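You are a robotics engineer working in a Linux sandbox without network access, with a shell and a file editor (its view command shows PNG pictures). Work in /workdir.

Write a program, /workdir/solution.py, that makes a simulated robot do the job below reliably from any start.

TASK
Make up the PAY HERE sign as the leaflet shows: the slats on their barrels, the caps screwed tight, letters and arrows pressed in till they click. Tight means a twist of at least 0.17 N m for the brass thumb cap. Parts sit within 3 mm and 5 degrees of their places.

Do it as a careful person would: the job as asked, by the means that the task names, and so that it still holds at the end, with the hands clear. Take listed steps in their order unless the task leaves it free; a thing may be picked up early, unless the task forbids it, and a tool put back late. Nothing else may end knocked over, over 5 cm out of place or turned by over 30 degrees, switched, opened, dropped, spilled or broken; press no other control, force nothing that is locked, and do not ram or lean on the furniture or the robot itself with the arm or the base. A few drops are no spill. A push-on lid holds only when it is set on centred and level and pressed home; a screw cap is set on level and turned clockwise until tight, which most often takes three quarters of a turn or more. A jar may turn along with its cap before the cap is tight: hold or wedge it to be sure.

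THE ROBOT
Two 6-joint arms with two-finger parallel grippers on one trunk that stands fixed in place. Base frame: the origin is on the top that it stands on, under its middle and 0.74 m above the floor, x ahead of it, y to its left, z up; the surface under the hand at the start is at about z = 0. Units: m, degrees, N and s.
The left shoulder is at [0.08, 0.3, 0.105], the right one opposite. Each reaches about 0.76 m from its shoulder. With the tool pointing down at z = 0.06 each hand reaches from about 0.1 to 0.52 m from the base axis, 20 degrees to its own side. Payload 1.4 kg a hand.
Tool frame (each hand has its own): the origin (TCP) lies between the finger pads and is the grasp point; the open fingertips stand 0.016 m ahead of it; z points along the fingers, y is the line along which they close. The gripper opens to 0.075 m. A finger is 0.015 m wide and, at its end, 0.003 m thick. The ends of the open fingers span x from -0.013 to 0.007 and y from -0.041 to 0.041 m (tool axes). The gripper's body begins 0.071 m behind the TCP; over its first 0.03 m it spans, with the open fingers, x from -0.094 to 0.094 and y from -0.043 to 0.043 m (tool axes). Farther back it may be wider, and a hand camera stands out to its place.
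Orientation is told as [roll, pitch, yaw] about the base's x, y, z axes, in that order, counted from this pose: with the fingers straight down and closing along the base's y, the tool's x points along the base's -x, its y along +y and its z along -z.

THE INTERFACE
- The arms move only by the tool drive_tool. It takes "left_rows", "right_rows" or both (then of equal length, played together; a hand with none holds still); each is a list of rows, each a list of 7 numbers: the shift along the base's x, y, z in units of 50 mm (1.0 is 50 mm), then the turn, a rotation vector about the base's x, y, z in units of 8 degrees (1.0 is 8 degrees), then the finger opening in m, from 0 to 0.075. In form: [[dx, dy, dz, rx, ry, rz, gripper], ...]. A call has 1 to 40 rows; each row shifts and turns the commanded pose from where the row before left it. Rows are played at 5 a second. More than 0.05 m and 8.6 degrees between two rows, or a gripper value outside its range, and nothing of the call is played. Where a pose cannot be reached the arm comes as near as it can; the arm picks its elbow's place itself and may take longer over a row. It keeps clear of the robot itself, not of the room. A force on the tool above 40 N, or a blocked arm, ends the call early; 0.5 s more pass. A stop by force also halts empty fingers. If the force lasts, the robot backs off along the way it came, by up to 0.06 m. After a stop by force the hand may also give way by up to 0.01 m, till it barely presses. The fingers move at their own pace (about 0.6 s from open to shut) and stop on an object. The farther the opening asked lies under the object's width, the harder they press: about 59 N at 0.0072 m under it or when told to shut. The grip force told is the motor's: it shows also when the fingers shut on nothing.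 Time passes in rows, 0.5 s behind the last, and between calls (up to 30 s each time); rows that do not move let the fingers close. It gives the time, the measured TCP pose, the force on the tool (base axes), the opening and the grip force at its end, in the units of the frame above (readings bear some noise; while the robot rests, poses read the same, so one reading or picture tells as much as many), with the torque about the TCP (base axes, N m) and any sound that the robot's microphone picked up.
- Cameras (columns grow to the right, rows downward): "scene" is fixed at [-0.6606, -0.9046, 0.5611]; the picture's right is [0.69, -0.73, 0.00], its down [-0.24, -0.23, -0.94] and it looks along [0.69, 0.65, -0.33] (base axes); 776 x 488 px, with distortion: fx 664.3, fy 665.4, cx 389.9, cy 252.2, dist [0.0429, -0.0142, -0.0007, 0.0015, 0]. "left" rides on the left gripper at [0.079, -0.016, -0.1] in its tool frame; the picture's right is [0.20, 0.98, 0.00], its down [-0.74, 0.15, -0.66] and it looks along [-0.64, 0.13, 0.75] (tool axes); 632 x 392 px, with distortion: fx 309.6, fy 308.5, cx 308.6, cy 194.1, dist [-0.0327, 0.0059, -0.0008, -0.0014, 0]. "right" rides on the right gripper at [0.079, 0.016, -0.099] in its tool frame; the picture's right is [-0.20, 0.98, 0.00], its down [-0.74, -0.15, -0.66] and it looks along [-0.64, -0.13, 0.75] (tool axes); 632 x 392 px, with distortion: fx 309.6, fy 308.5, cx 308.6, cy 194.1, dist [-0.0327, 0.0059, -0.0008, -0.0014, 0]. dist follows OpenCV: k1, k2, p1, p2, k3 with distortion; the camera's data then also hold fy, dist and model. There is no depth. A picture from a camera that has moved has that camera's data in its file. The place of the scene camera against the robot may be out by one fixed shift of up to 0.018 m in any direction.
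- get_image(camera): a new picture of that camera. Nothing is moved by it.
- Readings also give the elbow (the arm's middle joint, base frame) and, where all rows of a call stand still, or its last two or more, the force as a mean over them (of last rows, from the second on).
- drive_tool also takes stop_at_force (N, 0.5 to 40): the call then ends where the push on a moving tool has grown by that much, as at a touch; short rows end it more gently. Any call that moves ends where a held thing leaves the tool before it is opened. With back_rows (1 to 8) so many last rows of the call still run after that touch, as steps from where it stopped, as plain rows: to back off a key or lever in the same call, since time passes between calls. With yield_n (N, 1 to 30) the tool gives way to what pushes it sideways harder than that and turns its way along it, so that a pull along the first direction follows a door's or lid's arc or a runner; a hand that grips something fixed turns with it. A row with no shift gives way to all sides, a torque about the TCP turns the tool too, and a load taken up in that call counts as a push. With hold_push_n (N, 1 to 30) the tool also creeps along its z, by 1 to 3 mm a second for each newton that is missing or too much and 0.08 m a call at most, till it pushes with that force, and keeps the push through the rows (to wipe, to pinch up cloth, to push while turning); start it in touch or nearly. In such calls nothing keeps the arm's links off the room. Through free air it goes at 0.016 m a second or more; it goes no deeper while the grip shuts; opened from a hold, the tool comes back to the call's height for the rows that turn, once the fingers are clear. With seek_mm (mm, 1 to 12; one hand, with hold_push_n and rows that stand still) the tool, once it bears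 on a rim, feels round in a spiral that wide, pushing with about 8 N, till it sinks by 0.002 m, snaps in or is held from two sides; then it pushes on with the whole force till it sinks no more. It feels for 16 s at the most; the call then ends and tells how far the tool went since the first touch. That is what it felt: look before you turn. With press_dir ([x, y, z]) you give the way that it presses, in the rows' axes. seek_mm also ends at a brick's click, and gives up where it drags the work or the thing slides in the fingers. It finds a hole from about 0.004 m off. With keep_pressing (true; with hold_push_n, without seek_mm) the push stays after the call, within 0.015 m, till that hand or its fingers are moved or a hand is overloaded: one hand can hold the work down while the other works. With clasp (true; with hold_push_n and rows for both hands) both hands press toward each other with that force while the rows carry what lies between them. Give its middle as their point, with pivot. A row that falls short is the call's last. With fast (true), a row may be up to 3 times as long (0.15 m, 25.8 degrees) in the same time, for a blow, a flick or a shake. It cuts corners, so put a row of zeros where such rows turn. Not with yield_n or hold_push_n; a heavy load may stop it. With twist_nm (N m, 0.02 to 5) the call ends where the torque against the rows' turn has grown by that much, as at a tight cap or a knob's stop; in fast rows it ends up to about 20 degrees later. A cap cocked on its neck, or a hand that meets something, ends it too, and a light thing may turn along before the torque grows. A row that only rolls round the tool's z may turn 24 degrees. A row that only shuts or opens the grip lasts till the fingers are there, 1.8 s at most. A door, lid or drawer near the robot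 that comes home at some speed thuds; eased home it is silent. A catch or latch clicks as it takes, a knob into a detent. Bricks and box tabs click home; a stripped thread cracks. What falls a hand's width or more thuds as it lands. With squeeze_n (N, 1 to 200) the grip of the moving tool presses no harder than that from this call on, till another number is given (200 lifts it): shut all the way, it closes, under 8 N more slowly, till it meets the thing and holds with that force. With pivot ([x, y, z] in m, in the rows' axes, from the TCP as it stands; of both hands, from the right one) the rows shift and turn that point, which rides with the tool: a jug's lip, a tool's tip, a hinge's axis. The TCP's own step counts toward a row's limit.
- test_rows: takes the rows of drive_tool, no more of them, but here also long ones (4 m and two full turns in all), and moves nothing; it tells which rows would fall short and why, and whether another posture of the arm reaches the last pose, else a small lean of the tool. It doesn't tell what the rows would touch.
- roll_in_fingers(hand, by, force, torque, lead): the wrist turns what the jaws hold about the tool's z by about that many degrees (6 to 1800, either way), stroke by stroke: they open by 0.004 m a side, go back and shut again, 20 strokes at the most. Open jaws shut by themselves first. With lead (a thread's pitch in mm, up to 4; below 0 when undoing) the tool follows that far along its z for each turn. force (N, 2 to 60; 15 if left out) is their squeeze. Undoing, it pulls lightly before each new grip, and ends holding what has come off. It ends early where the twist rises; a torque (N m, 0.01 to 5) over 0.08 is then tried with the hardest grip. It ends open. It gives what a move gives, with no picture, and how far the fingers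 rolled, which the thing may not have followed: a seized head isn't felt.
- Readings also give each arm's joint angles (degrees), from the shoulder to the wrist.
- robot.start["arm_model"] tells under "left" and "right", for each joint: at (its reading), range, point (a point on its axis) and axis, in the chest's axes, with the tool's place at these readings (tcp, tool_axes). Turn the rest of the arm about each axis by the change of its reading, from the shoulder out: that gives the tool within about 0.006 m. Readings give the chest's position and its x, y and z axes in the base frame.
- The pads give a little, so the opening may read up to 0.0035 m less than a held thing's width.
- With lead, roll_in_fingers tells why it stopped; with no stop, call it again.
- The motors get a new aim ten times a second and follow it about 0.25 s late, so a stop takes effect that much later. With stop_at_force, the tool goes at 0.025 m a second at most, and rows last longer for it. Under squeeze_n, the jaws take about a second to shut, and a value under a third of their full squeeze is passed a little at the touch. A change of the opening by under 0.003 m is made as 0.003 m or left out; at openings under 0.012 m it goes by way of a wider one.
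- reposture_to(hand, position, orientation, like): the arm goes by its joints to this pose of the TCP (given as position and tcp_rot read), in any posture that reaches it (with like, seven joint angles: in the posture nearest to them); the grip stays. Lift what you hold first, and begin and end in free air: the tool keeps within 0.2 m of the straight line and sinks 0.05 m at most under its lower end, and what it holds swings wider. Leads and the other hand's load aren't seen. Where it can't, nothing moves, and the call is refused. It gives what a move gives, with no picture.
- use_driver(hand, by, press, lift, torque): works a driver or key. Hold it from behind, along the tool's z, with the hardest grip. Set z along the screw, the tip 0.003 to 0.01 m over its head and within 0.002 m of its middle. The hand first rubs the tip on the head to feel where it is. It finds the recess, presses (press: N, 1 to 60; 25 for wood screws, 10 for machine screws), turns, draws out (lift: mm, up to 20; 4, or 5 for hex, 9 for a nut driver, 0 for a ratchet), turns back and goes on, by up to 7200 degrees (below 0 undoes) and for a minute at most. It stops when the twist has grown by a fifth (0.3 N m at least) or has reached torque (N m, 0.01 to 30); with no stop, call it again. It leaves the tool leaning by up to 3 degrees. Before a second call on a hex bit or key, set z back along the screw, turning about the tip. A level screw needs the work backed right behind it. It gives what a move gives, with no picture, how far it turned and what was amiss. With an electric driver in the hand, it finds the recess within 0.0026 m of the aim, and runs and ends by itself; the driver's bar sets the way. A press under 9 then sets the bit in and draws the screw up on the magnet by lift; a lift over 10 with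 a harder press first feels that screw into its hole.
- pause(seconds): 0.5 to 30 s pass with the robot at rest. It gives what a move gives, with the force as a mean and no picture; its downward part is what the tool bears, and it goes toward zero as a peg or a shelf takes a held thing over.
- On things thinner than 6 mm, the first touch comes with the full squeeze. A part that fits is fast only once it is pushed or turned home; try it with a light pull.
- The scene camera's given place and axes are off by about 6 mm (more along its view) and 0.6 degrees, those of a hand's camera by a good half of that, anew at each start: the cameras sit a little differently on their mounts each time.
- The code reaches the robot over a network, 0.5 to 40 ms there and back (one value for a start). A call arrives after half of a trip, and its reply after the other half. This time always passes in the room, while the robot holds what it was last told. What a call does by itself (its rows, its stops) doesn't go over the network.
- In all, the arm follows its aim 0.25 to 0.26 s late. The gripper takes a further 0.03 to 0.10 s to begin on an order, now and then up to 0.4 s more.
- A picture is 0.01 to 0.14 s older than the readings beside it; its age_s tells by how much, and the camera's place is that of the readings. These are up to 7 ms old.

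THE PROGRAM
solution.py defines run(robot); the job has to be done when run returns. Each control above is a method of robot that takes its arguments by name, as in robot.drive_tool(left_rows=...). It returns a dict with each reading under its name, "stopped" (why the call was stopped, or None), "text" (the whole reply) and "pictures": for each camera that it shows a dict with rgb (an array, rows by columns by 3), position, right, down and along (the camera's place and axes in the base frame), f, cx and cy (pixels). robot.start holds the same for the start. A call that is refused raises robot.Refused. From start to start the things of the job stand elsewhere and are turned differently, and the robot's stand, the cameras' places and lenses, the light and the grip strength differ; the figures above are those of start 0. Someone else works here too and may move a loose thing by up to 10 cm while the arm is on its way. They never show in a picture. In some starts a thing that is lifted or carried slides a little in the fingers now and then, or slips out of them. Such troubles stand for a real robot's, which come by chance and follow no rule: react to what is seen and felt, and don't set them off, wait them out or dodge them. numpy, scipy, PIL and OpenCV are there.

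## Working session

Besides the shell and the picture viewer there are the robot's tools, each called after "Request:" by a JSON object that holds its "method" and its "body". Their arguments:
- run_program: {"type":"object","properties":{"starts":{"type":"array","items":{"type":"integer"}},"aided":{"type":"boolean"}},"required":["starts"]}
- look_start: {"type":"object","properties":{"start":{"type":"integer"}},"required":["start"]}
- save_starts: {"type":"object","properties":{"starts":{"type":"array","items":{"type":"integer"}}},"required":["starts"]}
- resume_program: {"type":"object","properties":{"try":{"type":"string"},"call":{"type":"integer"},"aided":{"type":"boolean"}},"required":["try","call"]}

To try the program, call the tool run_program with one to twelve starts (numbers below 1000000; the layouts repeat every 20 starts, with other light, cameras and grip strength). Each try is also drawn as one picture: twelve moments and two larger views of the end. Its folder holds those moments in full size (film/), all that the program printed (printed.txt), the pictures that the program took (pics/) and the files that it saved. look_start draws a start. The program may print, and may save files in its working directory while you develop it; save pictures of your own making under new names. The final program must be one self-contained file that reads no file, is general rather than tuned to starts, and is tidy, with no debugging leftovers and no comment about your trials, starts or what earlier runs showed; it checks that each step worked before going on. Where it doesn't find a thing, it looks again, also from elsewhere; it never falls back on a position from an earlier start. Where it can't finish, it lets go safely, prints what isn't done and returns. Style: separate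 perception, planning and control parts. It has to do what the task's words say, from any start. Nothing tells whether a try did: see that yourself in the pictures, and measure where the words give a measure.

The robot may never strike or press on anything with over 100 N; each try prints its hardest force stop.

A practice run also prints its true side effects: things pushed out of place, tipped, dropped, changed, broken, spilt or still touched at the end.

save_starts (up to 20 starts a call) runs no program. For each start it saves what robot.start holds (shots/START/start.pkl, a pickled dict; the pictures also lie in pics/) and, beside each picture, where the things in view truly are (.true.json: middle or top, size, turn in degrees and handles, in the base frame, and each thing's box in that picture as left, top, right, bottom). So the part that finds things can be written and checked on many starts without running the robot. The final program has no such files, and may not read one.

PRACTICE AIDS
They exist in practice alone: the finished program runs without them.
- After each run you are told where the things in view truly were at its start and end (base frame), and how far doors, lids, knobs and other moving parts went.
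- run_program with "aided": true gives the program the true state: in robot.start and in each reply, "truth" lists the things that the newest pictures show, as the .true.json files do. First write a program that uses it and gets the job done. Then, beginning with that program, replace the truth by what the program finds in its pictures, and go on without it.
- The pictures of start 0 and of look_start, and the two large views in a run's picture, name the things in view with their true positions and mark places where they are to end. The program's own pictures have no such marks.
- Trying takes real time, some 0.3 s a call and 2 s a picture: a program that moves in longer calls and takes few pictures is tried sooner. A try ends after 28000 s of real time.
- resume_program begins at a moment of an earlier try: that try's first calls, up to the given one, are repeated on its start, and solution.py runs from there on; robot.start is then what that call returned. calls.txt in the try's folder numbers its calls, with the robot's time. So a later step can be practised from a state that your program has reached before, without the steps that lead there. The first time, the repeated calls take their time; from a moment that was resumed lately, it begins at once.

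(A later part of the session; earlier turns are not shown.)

```bash
cd /workdir && cat src/55_world.py src/60_planning.py
```

```text
# =====================================================================
# Perception: the state of the bench
# =====================================================================

@dataclass(eq=False)
class Slot:
    """A part's place in the finished sign, given in the axes of the plate or of a slat."""
    kind: str
    carrier: str
    offset: np.ndarray
    done: bool = False


@dataclass(eq=False)
class Part:
    kind: str
    pose: np.ndarray
    quality: float = 1.0


def sign_slots():
    """All places of the sign, in the leaflet's order."""
    slots = [Slot("barrel", "plate", flat(*stud, BARREL_HEIGHT)) for stud in STUDS]
    slots += [Slot(slat, "plate", flat(0, ROW_Y[slat], SLAT_TOP)) for slat in SLATS]
    slots += [Slot("cap", "plate", flat(*stud, SLAT_TOP + CAP_HEIGHT)) for stud in STUDS]
    return slots + [Slot(kind, slat, flat(letter_x(slat, i), 0, LETTER_BODY))
                    for slat in SLATS for i, kind in enumerate(ROWS[slat])]


class World:
    def __init__(self):
        self.estimator = Estimator()
        self.slots = sign_slots()
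        self.loose = []          # small parts that lie about
        self.lifted = set()      # slats that are not at rest
        self.lost = set()        # landmarks that the last picture should have shown and did not
        self.fixed = np.zeros(BENCH.shape)
        self.white = {}

    # ----- what is where

    def place_of(self, slot):
        return self.estimator.poses[slot.carrier] @ slot.offset

    def landmarks(self):
        return [name for name in LANDMARKS if name in self.estimator.poses and name not in self.lifted]

    def bodies(self, without=None):
        """Clouds of points round everything that belongs to the job."""
        poses = self.estimator.poses
        things = [(name, poses[name]) for name in self.landmarks() if name != getattr(without, "kind", None)]
        things += [(part.kind, part.pose) for part in self.loose if part is not without]
        things += [(slot.kind, self.place_of(slot)) for slot in self.slots
                   if slot.done and slot.kind not in SLATS and slot is not without]
        studs = [np.vstack([at_height(circle(STUD_RADIUS, 8, stud), z) for z in (0, STUD_LENGTH)])
                 for stud in STUDS if "plate" in poses]
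        return [apply(T, corners(kind)) for kind, T in things] + [apply(poses["plate"], stud) for stud in studs]

    def heights(self, without=None):
        heights = BENCH.value(self.fixed, FINE.points(0)).astype(np.float32)
        for body in self.bodies(without):
            area = FINE.hull(body)
            heights[area] = np.maximum(heights[area], body[:, 2].max())
        return heights

    def rests(self, kind, x, y, yaw):
        """The poses in which a part may lie at this place."""
        floor = float(BENCH.value(self.fixed, (x, y)))
        floor = floor if floor <= PEGBOARD_HEIGHT else 0.0
        holed = floor == PEGBOARD_HEIGHT
        for name in self.landmarks():
            T = self.estimator.poses[name]
            if np.all(np.abs(apply(inv(T), (x, y, 0))[:2]) < footprint(name).max(axis=0)) and T[2, 3] > floor:
                floor, holed = T[2, 3], name in SLATS
        poses = [resting(kind, x, y, yaw, floor)]
        if kind in LEAN:
            poses.append(flat(x, y, floor + HEIGHT[kind], yaw))
        if holed and kind in LETTERS:
            poses.append(flat(x, y, floor + LETTER_BODY, yaw))
        return [moved(T, (x - T[0, 3], y - T[1, 3], 0)) for T in poses]

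    # ----- plate and slats

    def set_out(self, views):
        """Learns the arms' errors and the whole bench from the first pictures."""
        estimator = self.estimator
        for hand in HANDS:
            self.white[hand] = table_colour([view for view in views if view.hand == hand])
        for view in views:
            view.white = self.white[view.hand]
            estimator.admit(view)
            self.check_mount(view)
            for slat in SLATS:
                self.find_slat(view, slat)
        self.find_plate(views)
        for view in views:
            estimator.admit(view)
            self.track(view, ("plate",))
        self.fixed = fixed_heights(views, [apply(estimator.poses[name], corners(name)) for name in self.landmarks()])
        for view in views:
            self.spot_parts(view)

    def check_mount(self, view):
        X, covariance = self.estimator.expect(view, None)
        fit = fit_edges(view, functools.partial(finger_edges, opening=view.opening), X, covariance,
                        np.full(view.rgb.shape[:2], -1, np.float32), (10, 6, 3, 2, 1.5))
        if fit and fit.found > 0.88:
            self.estimator.observe(view, None, replace(fit, weight=fit.weight / 3, misfit=fit.misfit / 3))

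    def find_slat(self, view, slat):
        fit = find_slat(view, slat, view.cover())
        if fit is None:
            return False
        if slat not in self.landmarks() or self.estimator.surprise(view, slat, fit) > 80:
            T = view.camera @ fit.X
            self.estimator.put(slat, flat(*T[:2, 3], SLAT_SIZE[2], yaw_of(T)), spread(50, 0.1, 0.03, 10))
            self.lifted.discard(slat)
        self.estimator.observe(view, slat, fit)
        return True

    def find_plate(self, views):
        guess = plate_guess(views)
        if guess is None:
            return False
        marks = [sum(best_match(view, lambda eye: PLATE_MARKS, inv(view.camera) @ jiggled(T, 0.008, 0.001), view.cover())[1] ** 3
                     for view in views) for T in (guess, guess @ pose(rz(np.pi)))]
        self.estimator.put("plate", guess @ pose(rz(np.pi * (marks[1] > 1.5 * marks[0]))), spread(5, 0.1, 0.03, 1.5))
        return True

    def track(self, view, names, held=()):
        """Fits the landmarks where they are expected."""
        cover = view.cover(self.bodies() + list(held), grow=4)
        self.lost = set()
        for name in names:
            X, covariance = self.estimator.expect(view, name)
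            sure = np.sqrt(np.trace(covariance[:3, :3])) < 0.003
            for widen, reaches in ((1, (4, 3, 2, 1.5) if sure else (8, 6, 4, 3, 2, 1.5)), (9, (14, 10, 7, 4, 3, 2, 1.5))):
                slack = np.diag(spread(2, 0, 0, 0.6) ** 2) * (widen - 1)
                fit = fit_edges(view, functools.partial(model_edges, name), X, covariance + slack, cover, reaches)
                if fit is None or fit.count / max(fit.found, 0.01) < 25 and fit.shown < 0.2:
                    break
                log('  track', name, (round(fit.found, 2), round(fit.shown, 2), fit.count), 'sur', round(self.estimator.surprise(view, name, fit)))  #D
                log_fit(view, name, fit.X)  #D
                if fit.found > 0.7:
                    if self.estimator.surprise(view, name, fit) > 50:
                        self.estimator.loosen(name, spread(10, 0.5, 0.2, 3))
                    self.estimator.observe(view, name, fit)
                    break
            else:
                self.lost.add(name)

    def take_in(self, view, holds):
        view.white = self.white[view.hand]
        self.estimator.admit(view)
        self.track(view, self.landmarks(), [apply(view.tool @ hold.inside, corners(hold.part.kind)) for hold in holds])

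    def lift(self, part):
        if part.kind in SLATS:
            self.lifted.add(part.kind)
        else:
            self.loose.remove(part)

    # ----- small parts

    def identify(self, view, point, kinds, cover):
        """The part that explains the patch at this point best."""
        if kinds == BRASS:
            guesses = [(kind, *view.ground(view.pixels(point), HEIGHT[kind] * 0.6 + self.rests(kind, *point[:2], 0)[0][2, 3]
                                           - HEIGHT[kind])[0, :2], 0.0) for kind in kinds]
        else:
            z = self.rests("E", *point[:2], 0)[-1][2, 3]
            point = view.ground(view.pixels(point), z)[0]
            guesses = [(*guess, z) for guess in letter_guesses(view, point, kinds, z)]
        best = None
        for kind, x, y, yaw, *z in guesses:
            for guess in self.rests(kind, x, y, yaw):
                if z:
                    guess[:3, 3] = view.ground(view.pixels(np.array([x, y, *z])), guess[2, 3])[0]
                T, fit = measure(view, kind, guess, cover, 0.006 if kind in BRASS else 0.003)
                if fit and (best is None or quality(fit) > best.quality):
                    best = Part(kind, T, quality(fit))
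        return best

    def spot_parts(self, view, held=()):
        """Adds the loose parts that this picture shows."""
        cover = view.cover(list(held))
        mounted = [self.place_of(slot) for slot in self.slots if slot.done and slot.kind not in SLATS]
        for point, kinds in part_seeds(view, cover):
            known = [part for part in self.loose if norm(part.pose[:2, 3] - point[:2]) < 0.022 and part.kind in kinds]
            if BENCH.value(self.fixed, point) > 0.03 or any(part.quality > 0.96 for part in known):
                continue
            part = self.identify(view, point, kinds, cover)
            if part is None or part.quality < 0.66 or any(gap(T, part.pose) < 0.015 for T in mounted):
                continue
            rivals = [other for other in self.loose if gap(other.pose, part.pose) < 0.018]
            if all(part.quality > other.quality for other in rivals):
                self.loose = [other for other in self.loose if other not in rivals] + [part]


# =====================================================================
# Planning: grasps, places to set a part down, and ways through the air
# =====================================================================

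# Where a part can be pinched: x, y (mm), the direction away from the camera (degrees), width (mm), cost.
PINCHES = {
    "E": [(-1, 0, 0, 44, 0), (-1, 0, 180, 44, 0), (-1.5, 0, 90, 25.8, 0.5), (-1.5, 0, -90, 25.8, 0.5)],
    "H": [(0, 0, 90, 32.6, 0), (0, 0, -90, 32.6, 0), (11, 0, 0, 44, 0.5), (-11, 0, 180, 44, 0.5)],
    "P": [(-9, 0, 0, 44, 0), (-9, 0, 180, 44, 0), (0, 8, 90, 32, 0.7), (0, 8, -90, 32, 0.7)],
    "R": [(-10, 0, 0, 44, 0), (-10, 0, 180, 44, 0), (-0.7, 8.5, 90, 32.2, 0.7), (-0.7, 8.5, -90, 32.2, 0.7)],
    "A": [(6.5, 0, 0, 44, 0), (-6.5, 0, 180, 44, 0)],
    "Y": [(0, -12, -90, 10.3, 0.5), (6, 0, 0, 44, 0), (-6, 0, 180, 44, 0)],
    "arrow": [(0, 9, 90, 12.4, 0), (0, 0, 0, 44, 1), (0, 0, 180, 44, 1)],
    "barrel": [(0, 0, heading, 20, 0) for heading in range(0, 360, 15)],
    "cap": [(0, 0, heading, 25, 0) for heading in range(0, 360, 15)],
    **{slat: [(0, 0, 0, 56, 0), (0, 0, 180, 56, 0)] for slat in SLATS},
}
PINCH_DEPTH = {"barrel": 0.013, "cap": 0.0105}
LEAD_IN = {"barrel": STUD_LENGTH, "cap": STUD_LENGTH - SLAT_TOP, **dict.fromkeys(SLATS, STUD_LENGTH - BARREL_HEIGHT),
           **dict.fromkeys(LETTERS, PEG_LENGTH)}   # from the first touch to the seat
PARKED = np.array([55, -5, 115, 75, 0, 0]) * DEG
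SURVEY = np.array([(swing, 6, 99, 81, -40, -75) for swing in (65, 35, 5, -20, -45)] + [(-40, 0, 100, 78, 0, 0)]
                  + [(swing, 4, 101, 81, 40, 85) for swing in (-70, -45, -20, 5, 30, 58)]) * DEG


def mirrored(hand, q):
    return q * (SIDE[hand], 1, 1, 1, SIDE[hand], SIDE[hand])


@dataclass(eq=False)
class Grasp:
    offset: np.ndarray   # the tool in the part's axes
    width: float
    tilt: float
    cost: float

    @property
    def opening(self):
        return min(MAX_OPENING, self.width + 0.014)


@functools.lru_cache(maxsize=None)
def grasps(kind):
    result = []
    for (x, y, heading, width, cost), tilt in itertools.product(PINCHES[kind], (0, 10, 20, 30, 38, -12, -24)):
        depth = PINCH_DEPTH.get(kind, 0.009) - 0.005 * abs(np.sin(tilt * DEG))
        tip = pose(rz(heading * DEG) @ ry(-tilt * DEG) @ DOWN, (x * MM, y * MM, -depth))
        result.append(Grasp(tip @ pose(None, (0, 0, -FINGERTIP)), width * MM, tilt * DEG,
                            cost + abs(tilt) / 8 + (tilt / 20) ** 2))
    return result


@functools.lru_cache(maxsize=None)
def gripper_points(hand, opening):
    """Points on the outside of the gripper, its camera and the wrist, in the tool's axes."""
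    edges = [FINGER_OUTER, FINGER_FRONT, np.vstack([FINGER_BACK, (-0.094, 0.01, -0.071)]),
             np.array([(-5.6, 2, 15.8), (-28, 6, -13), (-50, 18, -52)]) * MM]
    line = np.vstack([np.linspace(a, b, 5)[:-1] for edge in edges for a, b in zip(edge, edge[1:])])
    cube = np.array(list(itertools.product((-1, 1), repeat=3)))
    body = [(x, y, z) for x in (-0.094, -0.045, 0.012) for y in (-0.05, 0, 0.05) for z in (-0.071, -0.11)]
    wrist = [(x, y, z) for x in (-0.085, -0.005) for y in (-0.04, 0.04) for z in (-0.16, -0.22)]
    return np.vstack([finger_points(line, -1, opening), finger_points(line, 1, opening), body, wrist,
                      CAMERA_MOUNT[hand][:3, 3] + (0.006, 0, -0.006) + 0.02 * cube])


def skin(kind):
    """Points all over a part's underside."""
    outline = footprint(kind)
    if kind in SLATS:
        outline = np.array([(x, y) for x in np.linspace(-0.15, 0.15, 21) for y in (-0.028, 0, 0.028)])
    return at_height(np.vstack([outline, (0, 0)]), -HEIGHT[kind])


class Obstacles:
    """The bench's height map, grown by a few margins."""
    MARGINS = (0.002, 0.006, 0.014)

    def __init__(self, heights):
        self.grown = [cv2.dilate(heights, disc(2 * margin / FINE.pace + 1)) for margin in self.MARGINS]

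    def room(self, points, level):
        """The least height of a cloud of points, or of each of many, over the grown map."""
        return np.min(points[..., 2] - FINE.value(self.grown[level], points), axis=-1)

    def crowding(self, points):
        tight = np.clip(-self.room(points, 0), 0, 0.03)
        return ((tight > 0) * 12 + tight * 1500 + (self.room(points, 1) < -0.001) * 2.0
                + (self.room(points, 2) < -0.001) * 0.7)


def spread_out(poses, points):
    return np.asarray(points) @ np.swapaxes(poses[..., :3, :3], -1, -2) + poses[..., None, :3, 3]


class Planner:
    def __init__(self, world):
        self.world, self.estimator = world, world.estimator

    def slack(self, hand, T):
        """How far the joints stay from their limits at these tool poses; negative if out of reach."""
        q = self.estimator.joints(hand, T)
        return np.nan_to_num(np.minimum(q - JOINT_LOW, JOINT_HIGH - q).min(axis=-1), nan=-1.0)

    def visit_cost(self, hand, kind, poses, obstacles, rise):
        """For each of the part's poses and each grasp, the cost of bringing the tool there from above."""
        options = grasps(kind)
        tools = poses[:, None] @ np.array([grasp.offset for grasp in options])
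        above = tools.copy()
        above[..., 2, 3] += rise
        slack = np.minimum(self.slack(hand, tools), self.slack(hand, above))
        cost = np.where(slack > 1.5 * DEG, 2 * np.exp(-slack / (5 * DEG)), np.inf)
        for k, grasp in enumerate(options):
            fits = np.isfinite(cost[:, k])
            if fits.any():
                cost[fits, k] += obstacles.crowding(spread_out(tools[fits, k], gripper_points(hand, grasp.opening)))
        return cost

    def seats(self, slot):
        """The poses in which a part fills its slot."""
        T = self.world.place_of(slot)
        turns = np.arange(0, 360, 15) if slot.kind in BRASS else (0, 180) if slot.kind == "H" else (0,)
        return np.array([T @ pose(rz(angle * DEG)) for angle in turns])

    def fitting_cost(self, hand, slot, obstacles):
        """For each seat and grasp, the cost of fitting the part."""
        seats = self.seats(slot)
        cost = self.visit_cost(hand, slot.kind, seats, obstacles, LEAD_IN[slot.kind] + 0.008)
        tilts = np.abs([grasp.tilt for grasp in grasps(slot.kind)])
        cost += np.where(tilts > (0 if slot.kind == "cap" else 21 * DEG), np.inf, tilts / (4 * DEG))
        return seats, cost

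    def resting_places(self, part, obstacles):
        """Free places between the arms where the part can be set down, with their costs."""
        slat = part.kind in SLATS
        xs, ys = np.arange(0.09, 0.47, 0.02), np.arange(-0.44, 0.45, 0.02)
        poses = []
        for x, y in itertools.product(xs, ys):
            floor = self.world.rests("barrel", x, y, 0)[0][2, 3] - BARREL_HEIGHT
            if slat or (floor in (0, ) and abs(y) < 0.3 or abs(floor - PLATE_SIZE[2]) < 0.002) and (
                    obstacles.room(at_height(circle(0.018 if part.kind in BRASS else 0.028, 12, (x, y)), floor), 1) > -0.002
                    and obstacles.room(np.array([[x, y, floor]]), 2) > -0.002):
                poses += [flat(x, y, floor + HEIGHT[part.kind], yaw * DEG) for yaw in range(0, 360, 15 if slat else 30)]
        poses = np.array(poses).reshape(-1, 4, 4)
        if slat:
            underside = spread_out(poses, skin(part.kind))
            level = np.abs(FINE.value(obstacles.grown[0], underside) - underside[..., 2]) < 0.002
            poses = poses[(obstacles.room(underside, 1) > -0.002) & level[:, 15:48].all(axis=1)]
        return poses

    def transfer(self, part, slot):
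        """The next carry for this part as cost, hand, grasp, goal and whether that goal is the slot."""
        obstacles = Obstacles(self.world.heights(without=part))
        own = np.array([grasp.cost for grasp in grasps(part.kind)])
        taking = {hand: self.visit_cost(hand, part.kind, part.pose[None], obstacles, 0.022)[0] + own for hand in HANDS}
        fitting = {hand: self.fitting_cost(hand, slot, obstacles) for hand in HANDS}
        plans = []
        for hand in HANDS:
            seats, cost = fitting[hand]
            seat, k = np.unravel_index(np.argmin(cost + taking[hand]), cost.shape)
            plans.append((cost[seat, k] + taking[hand][k], hand, grasps(part.kind)[k], seats[seat], True))
        if min(plan[0] for plan in plans) > REGRASP_COST:
            places = self.resting_places(part, obstacles)
            visiting = {hand: self.visit_cost(hand, part.kind, places, obstacles, 0.022) for hand in HANDS}
            onward = np.min([visiting[hand] + own + fitting[hand][1].min(axis=0) for hand in HANDS], axis=(0, 2))
            onward = np.minimum(onward, 30 + 50 * norm(places[:, :2, 3] - self.world.place_of(slot)[:2, 3]))
            for hand in HANDS:
                cost = taking[hand] + visiting[hand] + onward[:, None] + REGRASP_COST
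                cost += 2 * norm(places[:, :2, 3] - part.pose[:2, 3])[:, None]
                if cost.size:
                    place, k = np.unravel_index(np.argmin(cost), cost.shape)
                    plans.append((cost[place, k], hand, grasps(part.kind)[k], places[place], False))
        return min(plans, key=lambda plan: plan[0])

    def reachable_above(self, hand, T, rise):
        """A pose over T, drawn back toward the arm's base as far as the joints ask."""
        inward = (BASE[hand] - T[:3, 3]) * (1, 1, 0)
        inward /= norm(inward)
        for lean in np.arange(0, 31, 3) * DEG:
            for back in (0, 0.3, 0.6):
                above = pose(turn(np.cross((0, 0, 1), inward) * lean) @ T[:3, :3], T[:3, 3] + rise * (inward * back + (0, 0, 1)))
                if self.slack(hand, above) > 1.5 * DEG:
                    return above
        return T

    def route(self, hand, start, goal, points, obstacles):
        """Joint readings to pass through, so that these points of the tool stay clear on the way."""
        def lifted(q, share):
            return q + share * (np.r_[q[0], np.array([-8, 108, 80]) * DEG, q[4:]] - q)

        def room(a, b):
            count = int(np.abs(a - b).max() / (2.5 * DEG)) + 2
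            poses = np.array([self.estimator.tool(hand, q, 0) for q in np.linspace(a, b, count)])
            return obstacles.room(spread_out(poses, points), 2)

        shares = (0, 0.15, 0.3, 0.5, 0.75, 1)
        best = (-np.inf, None)
        for up, down in sorted(itertools.product(shares, shares), key=sum):
            way = [start, lifted(start, up), lifted(goal, down), goal]
            rooms = np.concatenate([room(a, b) for a, b in zip(way, way[1:]) if np.any(a != b)] or [[1.0]])
            place = np.arange(len(rooms))
            wanted = np.minimum(0.018, np.minimum(rooms[0] + 0.004 * (place - 1), rooms[-1] + 0.004 * (place[::-1] - 1)))
            spare = (rooms - wanted).min()
            if spare > best[0]:
                best = (spare, [b for a, b in zip(way, way[1:]) if np.any(a != b)])
            if spare >= 0:
                break
        log('route', hand, up, down, 'spare', best[0] * 1000) if best[0] < 0 else None  #D
        return best[1]


REGRASP_COST = 9.0
```

```bash
cd /workdir && cat src/70_arms.py src/80_skills.py dev/exp1.py dev/tail_log.py build.py mk.py dev/tail_rec.py dev/rec.py
```

```text
# =====================================================================
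# Control: moving an arm
# =====================================================================

ROW_SHIFT, ROW_TURN = 0.05, 8 * DEG


class Arm:
    """One arm. Poses given to it and told by it are true ones, as the estimator has them."""

    def __init__(self, robot, hand, estimator):
        self.robot, self.hand, self.estimator = robot, hand, estimator
        self.lag, self.q = 0.0, None
        self.note(robot.start)
        self.asked_opening = min(self.opening, MAX_OPENING)

    def note(self, reply):
        roll, pitch, yaw = np.array(reply[f"{self.hand}_tcp_rot"]) * DEG
        self.read = pose(rz(yaw) @ ry(pitch) @ rx(roll) @ DOWN, reply[f"{self.hand}_position"])
        self.opening = reply[f"{self.hand}_width"]
        self.force = np.array(reply[f"{self.hand}_ft_force"])
        self.moment = np.array(reply[f"{self.hand}_moment"])
        self.follow(inverse(self.hand, self.read))
        return reply

    def follow(self, q):
        """Keeps track of the side of its play that the base joint is on."""
        if self.q is not None:
            self.lag = float(np.clip(self.lag + (q[0] - self.q[0]) / USUAL_PLAY, -1, 1))
        self.q = q

    @property
    def pose(self):
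        return self.estimator.tool(self.hand, self.q, self.lag)

    def picture(self):
        view = View(self.hand, self.robot.get_image(camera=self.hand)["pictures"][self.hand], self.opening, self.lag)
        self.q = view.q
        return view

    def drive(self, path, opening=None, hold=0, **options):
        """Plays a list of poses, given as they will read."""
        if opening is not None:
            self.asked_opening = float(np.clip(opening, 0, MAX_OPENING))
        rows, last = [], self.read
        for T in path:
            shift, rotation = T[:3, 3] - last[:3, 3], turn_vector(T[:3, :3] @ last[:3, :3].T)
            count = int(max(norm(shift) / ROW_SHIFT, norm(rotation) / ROW_TURN) * 1.02) + 1
            rows += [[*map(float, np.r_[shift / ROW_SHIFT, rotation / ROW_TURN] / count), self.asked_opening]] * count
            last = T
        rows += [[0, 0, 0, 0, 0, 0, self.asked_opening]] * hold
        for first in range(0, len(rows), 40):
            reply = self.note(self.robot.drive_tool(**{f"{self.hand}_rows": rows[first:first + 40]}, **options))
            if reply["stopped"]:
                break
        return reply

    def swing(self, *goals, opening=None, pace=0.04):
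        """Goes through joint readings, each leg a straight line in the joints' space."""
        path, start = [], self.q
        for goal in goals:
            probes = [forward(self.hand, q) for q in np.linspace(start, goal, 9)]
            steps = np.array([difference(a, b) for a, b in zip(probes, probes[1:])])
            count = int(8 * max(norm(steps[:, :3]).max() / pace, norm(steps[:, 3:]).max() / ROW_TURN * 1.05)) + 1
            path += [forward(self.hand, q) for q in np.linspace(start, goal, count + 1)[1:]]
            start = goal
        return self.drive(path, opening, hold=1)

    def reading_for(self, T):
        """The pose that the tool will read when it truly has the pose T, as far as the joints allow."""
        q = self.estimator.joints(self.hand, T, self.lag)
        if not np.all(np.isfinite(q)):
            return self.read
        lag = np.clip(self.lag + (q[0] - self.q[0]) / (2 * USUAL_PLAY), -1, 1)
        q = self.estimator.joints(self.hand, T, lag)
        return forward(self.hand, np.clip(q, JOINT_LOW, JOINT_HIGH))

    def go(self, *goals, pace=0.015, opening=None, hold=1, **options):
        """Goes through these poses in straight lines, by at most pace a row."""
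        path, start = [], self.pose
        for goal in goals:
            way = difference(start, goal)
            count = int(max(norm(way[:3]) / pace, norm(way[3:]) / (6 * DEG))) + 1
            path += [self.reading_for(blend(start, goal, k / count)) for k in range(1, count + 1)]
            start = goal
        return self.drive(path, opening, hold, **options)

    def settle(self, T, within=0.0008, tries=3):
        for _ in range(tries):
            miss = difference(self.pose, T)
            if norm(miss[:3]) < within and norm(miss[3:]) < 1.0 * DEG:
                break
            self.go(T)

    def grip(self, opening, **options):
        return self.drive([], opening, hold=1, **options)


# =====================================================================
# Control: taking, carrying and fitting parts
# =====================================================================

class Setback(Exception):
    """A step did not work; the bench has to be looked at again."""


@dataclass(eq=False)
class Hold:
    """A part in the fingers."""
    arm: Arm
    part: Part
    grasp: Grasp
    inside: np.ndarray   # the part in the tool's axes

    @property
    def pose(self):
        return self.arm.pose @ self.inside

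    def tool_for(self, T):
        return T @ inv(self.inside)


class Worker:
    def __init__(self, robot):
        self.robot = robot
        self.world = World()
        self.planner = Planner(self.world)
        self.arms = {hand: Arm(robot, hand, self.world.estimator) for hand in HANDS}

    # ----- looking and travelling

    def survey(self):
        views = []
        for hand, arm in self.arms.items():
            arm.swing(mirrored(hand, PARKED), opening=0)
        for hand, arm in self.arms.items():
            for q in SURVEY:
                arm.swing(mirrored(hand, q))
                views.append(arm.picture())
            arm.swing(mirrored(hand, PARKED))
        self.world.set_out(views)

    def look(self, arm, hold=None):
        view = arm.picture()
        self.world.take_in(view, [hold] if hold else [])
        return view

    def park(self, arm):
        if norm(arm.q - mirrored(arm.hand, PARKED)) > 5 * DEG:
            self.travel(arm, mirrored(arm.hand, PARKED))

    def travel(self, arm, goal, hold=None, opening=None):
        """Goes through free air to a pose or to joint readings."""
        q = goal if goal.ndim == 1 else inverse(arm.hand, arm.reading_for(goal))
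        points = gripper_points(arm.hand, round(max(arm.opening, opening or 0), 2))
        if hold:
            points = np.vstack([points, apply(hold.inside, skin(hold.part.kind))])
        obstacles = Obstacles(self.world.heights())
        reply = arm.swing(*self.planner.route(arm.hand, arm.q, q, points, obstacles), opening=opening)
        if reply["stopped"]:
            log('travel stopped', reply["stopped"])  #D
            raise Setback("the way was blocked")

    # ----- taking

    def relocate(self, arm, part):
        """Measures the part anew from where the hand is."""
        view = self.look(arm)
        if part.kind in SLATS:
            if part.kind in self.world.lost and not self.world.find_slat(view, part.kind):
                raise Setback(f"the {part.kind} slat is not where it was")
            part.pose = self.world.estimator.poses[part.kind]
            return
        T, fit = measure(view, part.kind, part.pose, view.cover(self.world.bodies(without=part)), 0.005)
        log('relocate', part.kind, 'q', quality(fit), fit and (round(fit.found, 2), round(fit.shown, 2), round(fit.strain)), mm(difference(part.pose, T)))  #D
        if fit is None or fit.found < 0.6:
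            raise Setback(f"the {part.kind} is not where it was")
        part.pose = T @ pose(rz(yaw_of(part.pose) - yaw_of(T))) if part.kind in BRASS else T

    def take(self, arm, part, grasp):
        self.park(self.arms[OTHER[arm.hand]])
        self.travel(arm, self.planner.reachable_above(arm.hand, part.pose @ grasp.offset, 0.05), opening=grasp.opening)
        self.relocate(arm, part)
        arm.go(raised(part.pose @ grasp.offset, 0.018))
        self.relocate(arm, part)
        goal = part.pose @ grasp.offset
        arm.settle(raised(goal, 0.016))
        arm.go(goal, pace=0.006)
        log('at grasp', mm(difference(goal, arm.pose)), 'F', arm.force)  #D
        arm.settle(goal, tries=2)
        if norm(difference(goal, arm.pose)[:3]) > 0.004:
            raise Setback(f"the fingers did not get round the {part.kind}")
        inside = inv(arm.pose) @ part.pose
        reply = arm.grip(0)
        log('gripped', arm.opening * 1000, 'of', grasp.width * 1000, reply[arm.hand + '_grasp_force'], mm(difference(goal, arm.pose)), 'F', arm.force)  #D
        if abs(arm.opening + 0.001 - grasp.width) > 0.004:
            raise Setback(f"the {part.kind} is not in the fingers")
        planned = inv(grasp.offset)
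        hold = Hold(arm, part, grasp, moved(planned, (inside[:3, 3] - planned[:3, 3]) * (1, 0, 1)))
        self.world.lift(part)
        arm.go(raised(arm.pose, 0.022), pace=0.008)
        self.feel(hold, self.look(arm, hold), first=True)
        return hold

    def feel(self, hold, view, first=False):
        """Measures how the part sits in the fingers."""
        kind = hold.part.kind
        edges_from = functools.partial(model_edges, kind)
        cover = view.cover(grow=2)
        pads = adjoint(inv(hold.inside) @ pose(None, (0, 0, 0.011)))
        sigma = np.array([1.5 * MM, 0.4 * MM, 0.6 * MM, 0.7 * DEG, 1.5 * DEG, 1.0 * DEG])
        expected = inv(view.mount) @ hold.inside
        fit = fit_edges(view, edges_from, expected, pads @ np.diag(sigma ** 2) @ pads.T, cover, (6, 4, 3, 2, 1.5))
        if fit is None or fit.found < 0.5:
            log('feel failed', fit and fit.found, hold.arm.opening * 1000)  #D
            raise Setback(f"the {kind} does not sit in the fingers as it should")
        inside = view.mount @ fit.X
        log('feel', kind, (round(fit.found, 2), round(fit.shown, 2), round(fit.strain)), mm(difference(pose(None, hold.inside[:3, 3]), inside @ pose(hold.inside[:3, :3].T))), 'w', hold.arm.opening * 1000)  #D
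        log_fit(view, kind, fit.X)  #D
        hold.inside = inside

    # ----- fitting

    def aim(self, hold, seat_of, height):
        """Brings the part over its seat, by what the camera shows."""
        arm = hold.arm
        for _ in range(4):
            self.feel(hold, self.look(arm, hold))
            goal = raised(seat_of(), height)
            miss = difference(goal, hold.pose)
            log('aim', mm(miss), 'lag', arm.lag, 'lost', self.world.lost)  #D
            if norm(miss[:2]) < 0.0005 and abs(miss[2]) < 0.002 and norm(miss[3:]) < 1 * DEG:
                break
            arm.go(hold.tool_for(goal))
            arm.settle(hold.tool_for(goal), 0.0004, 2)



def run(robot):
    robot=begin(robot); W=Worker(robot); W.survey(); w=W.world
    log([(p.kind,round(p.quality,2)) for p in w.loose])
    for slot in w.slots[:4]:
      try:
        part=min([p for p in w.loose if p.kind==slot.kind],key=lambda p:gap(p.pose,w.place_of(slot)))
        cost,hand,grasp,goal,final=W.planner.transfer(part,slot); arm=W.arms[hand]
        log('PLAN',slot.kind,hand,cost,final,'tilt',grasp.tilt/DEG)
        if not final: continue
        hold=W.take(arm,part,grasp); rel=inv(w.place_of(slot))@goal; seat=lambda:w.place_of(slot)@rel
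        W.travel(arm,hold.tool_for(raised(seat(),0.052)),hold)
        W.aim(hold,seat,0.044)
        for h in (0.038,0.032,0.02,0.008,0.002,0,-0.002,-0.004):
            r=arm.go(hold.tool_for(raised(seat(),h)),pace=0.004,hold=2); log('down',h*1000,mm(difference(seat(),hold.pose)),'F',arm.force,r['stopped'],r['text'][-100:] if 'ound' in r['text'] else '')
            if difference(seat(),hold.pose)[2]>h+0.003: break
        W.look(arm,hold)
        arm.grip(grasp.opening); arm.go(raised(arm.pose,0.055)); slot.done=True; W.look(arm)
      except Setback as e:
        log('SETBACK',e); arm.grip(0.05); arm.go(raised(arm.pose,0.04))
    checkpoint(W,'barrels')

np.set_printoptions(precision=1, suppress=True, linewidth=200)
_LOG = {'file': None, 'robot': None}
def log(*a):
    r = _LOG['robot']
    print(f'c{getattr(r, "_count", 0)}', *[f'{x:.2f}' if isinstance(x, float) else x for x in a], file=_LOG['file'], flush=True)
def mm(T):
    if T is None: return None
    v = difference(np.eye(4), T) if np.ndim(T) == 2 else np.asarray(T)
    return np.r_[v[:3] * 1000, v[3:] / DEG]
def log_fit(view, kind, X):
    if _LOG.get('fits'):
        import pickle
        pickle.dump((getattr(_LOG['robot'], '_count', 0), kind, X), _LOG['fits']); _LOG['fits'].flush()
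def begin(robot):
    robot = _Recorder(robot); _LOG.update(file=open('log.txt', 'w'), robot=robot, fits=open('fits.pkl', 'wb')); cv2.setNumThreads(1)
    return robot
def checkpoint(worker, name):
    import pickle
    pickle.dump((worker.world, {h: (a.lag, a.q, a.asked_opening) for h, a in worker.arms.items()}), open(f'cp_{name}.pkl', 'wb')); log('CHECKPOINT', name)
import glob,sys,re
src=''.join(open(f).read() for f in sorted(glob.glob('/workdir/src/[0-9]*.py')))
open('/workdir/dev/sol.py','w').write(src+open('/workdir/dev/tail_log.py').read())
if len(sys.argv)>1 and sys.argv[1]=='final':
    open('/workdir/solution.py','w').write(''.join(l for l in src.splitlines(True) if not l.rstrip().endswith('#D')).rstrip()+'\n')
"""mk.py exp.py : solution.py = built sources + recorder + experiment"""
import sys,subprocess
subprocess.run(['python3','/workdir/build.py'])
open('/workdir/solution.py','w').write(open('/workdir/dev/sol.py').read()+open('/workdir/dev/tail_rec.py').read()+open(sys.argv[1]).read())

import pickle as _pickle
class _Recorder:
    def __init__(self, robot):
        self._robot, self.start, self.Refused = robot, robot.start, robot.Refused
        self._file = open('rec.pkl', 'wb'); self._count = 0
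        self._save('start', {}, robot.start)
    def _save(self, name, kwargs, reply):
        slim = dict(reply)
        slim['pictures'] = {c: {**{k: v for k, v in p.items() if k != 'rgb'},
                                'png': cv2.imencode('.png', np.ascontiguousarray(p['rgb']), [cv2.IMWRITE_PNG_COMPRESSION, 1])[1]}
                            for c, p in (reply.get('pictures') or {}).items()}
        _pickle.dump((name, kwargs, slim), self._file); self._file.flush()
    def __getattr__(self, name):
        def call(**kwargs):
            reply = getattr(self._robot, name)(**kwargs)
            self._count += 1
            self._save(name, kwargs, reply)
            return reply
        return call
import pickle,cv2,glob,numpy as np
def path(run):
    return sorted(glob.glob(f'/workdir/runs/{run}'))[-1] if '*' in run else f'/workdir/runs/{run}'
def records(run,pictures=True):
    f=open(path(run)+'/rec.pkl','rb')
    while True:
        try: name,kw,reply=pickle.load(f)
        except Exception: return
        if pictures:
            for p in reply['pictures'].values(): p['rgb']=cv2.imdecode(p['png'],1)
        yield name,kw,reply
class Done(BaseException): pass
class Replay:
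    class Refused(Exception): pass
    def __init__(s,run):
        s.it=records(run); s.start=next(s.it)[2]; s._count=0
    def __getattr__(s,name):
        def call(**k):
            try: n,kw,r=next(s.it)
            except StopIteration: raise Done('end of record')
            s._count+=1
            if n!=name or k.get('camera')!=kw.get('camera'): raise Done(f'call {s._count}: {name} but recorded {n}')
            return r
        return call
```

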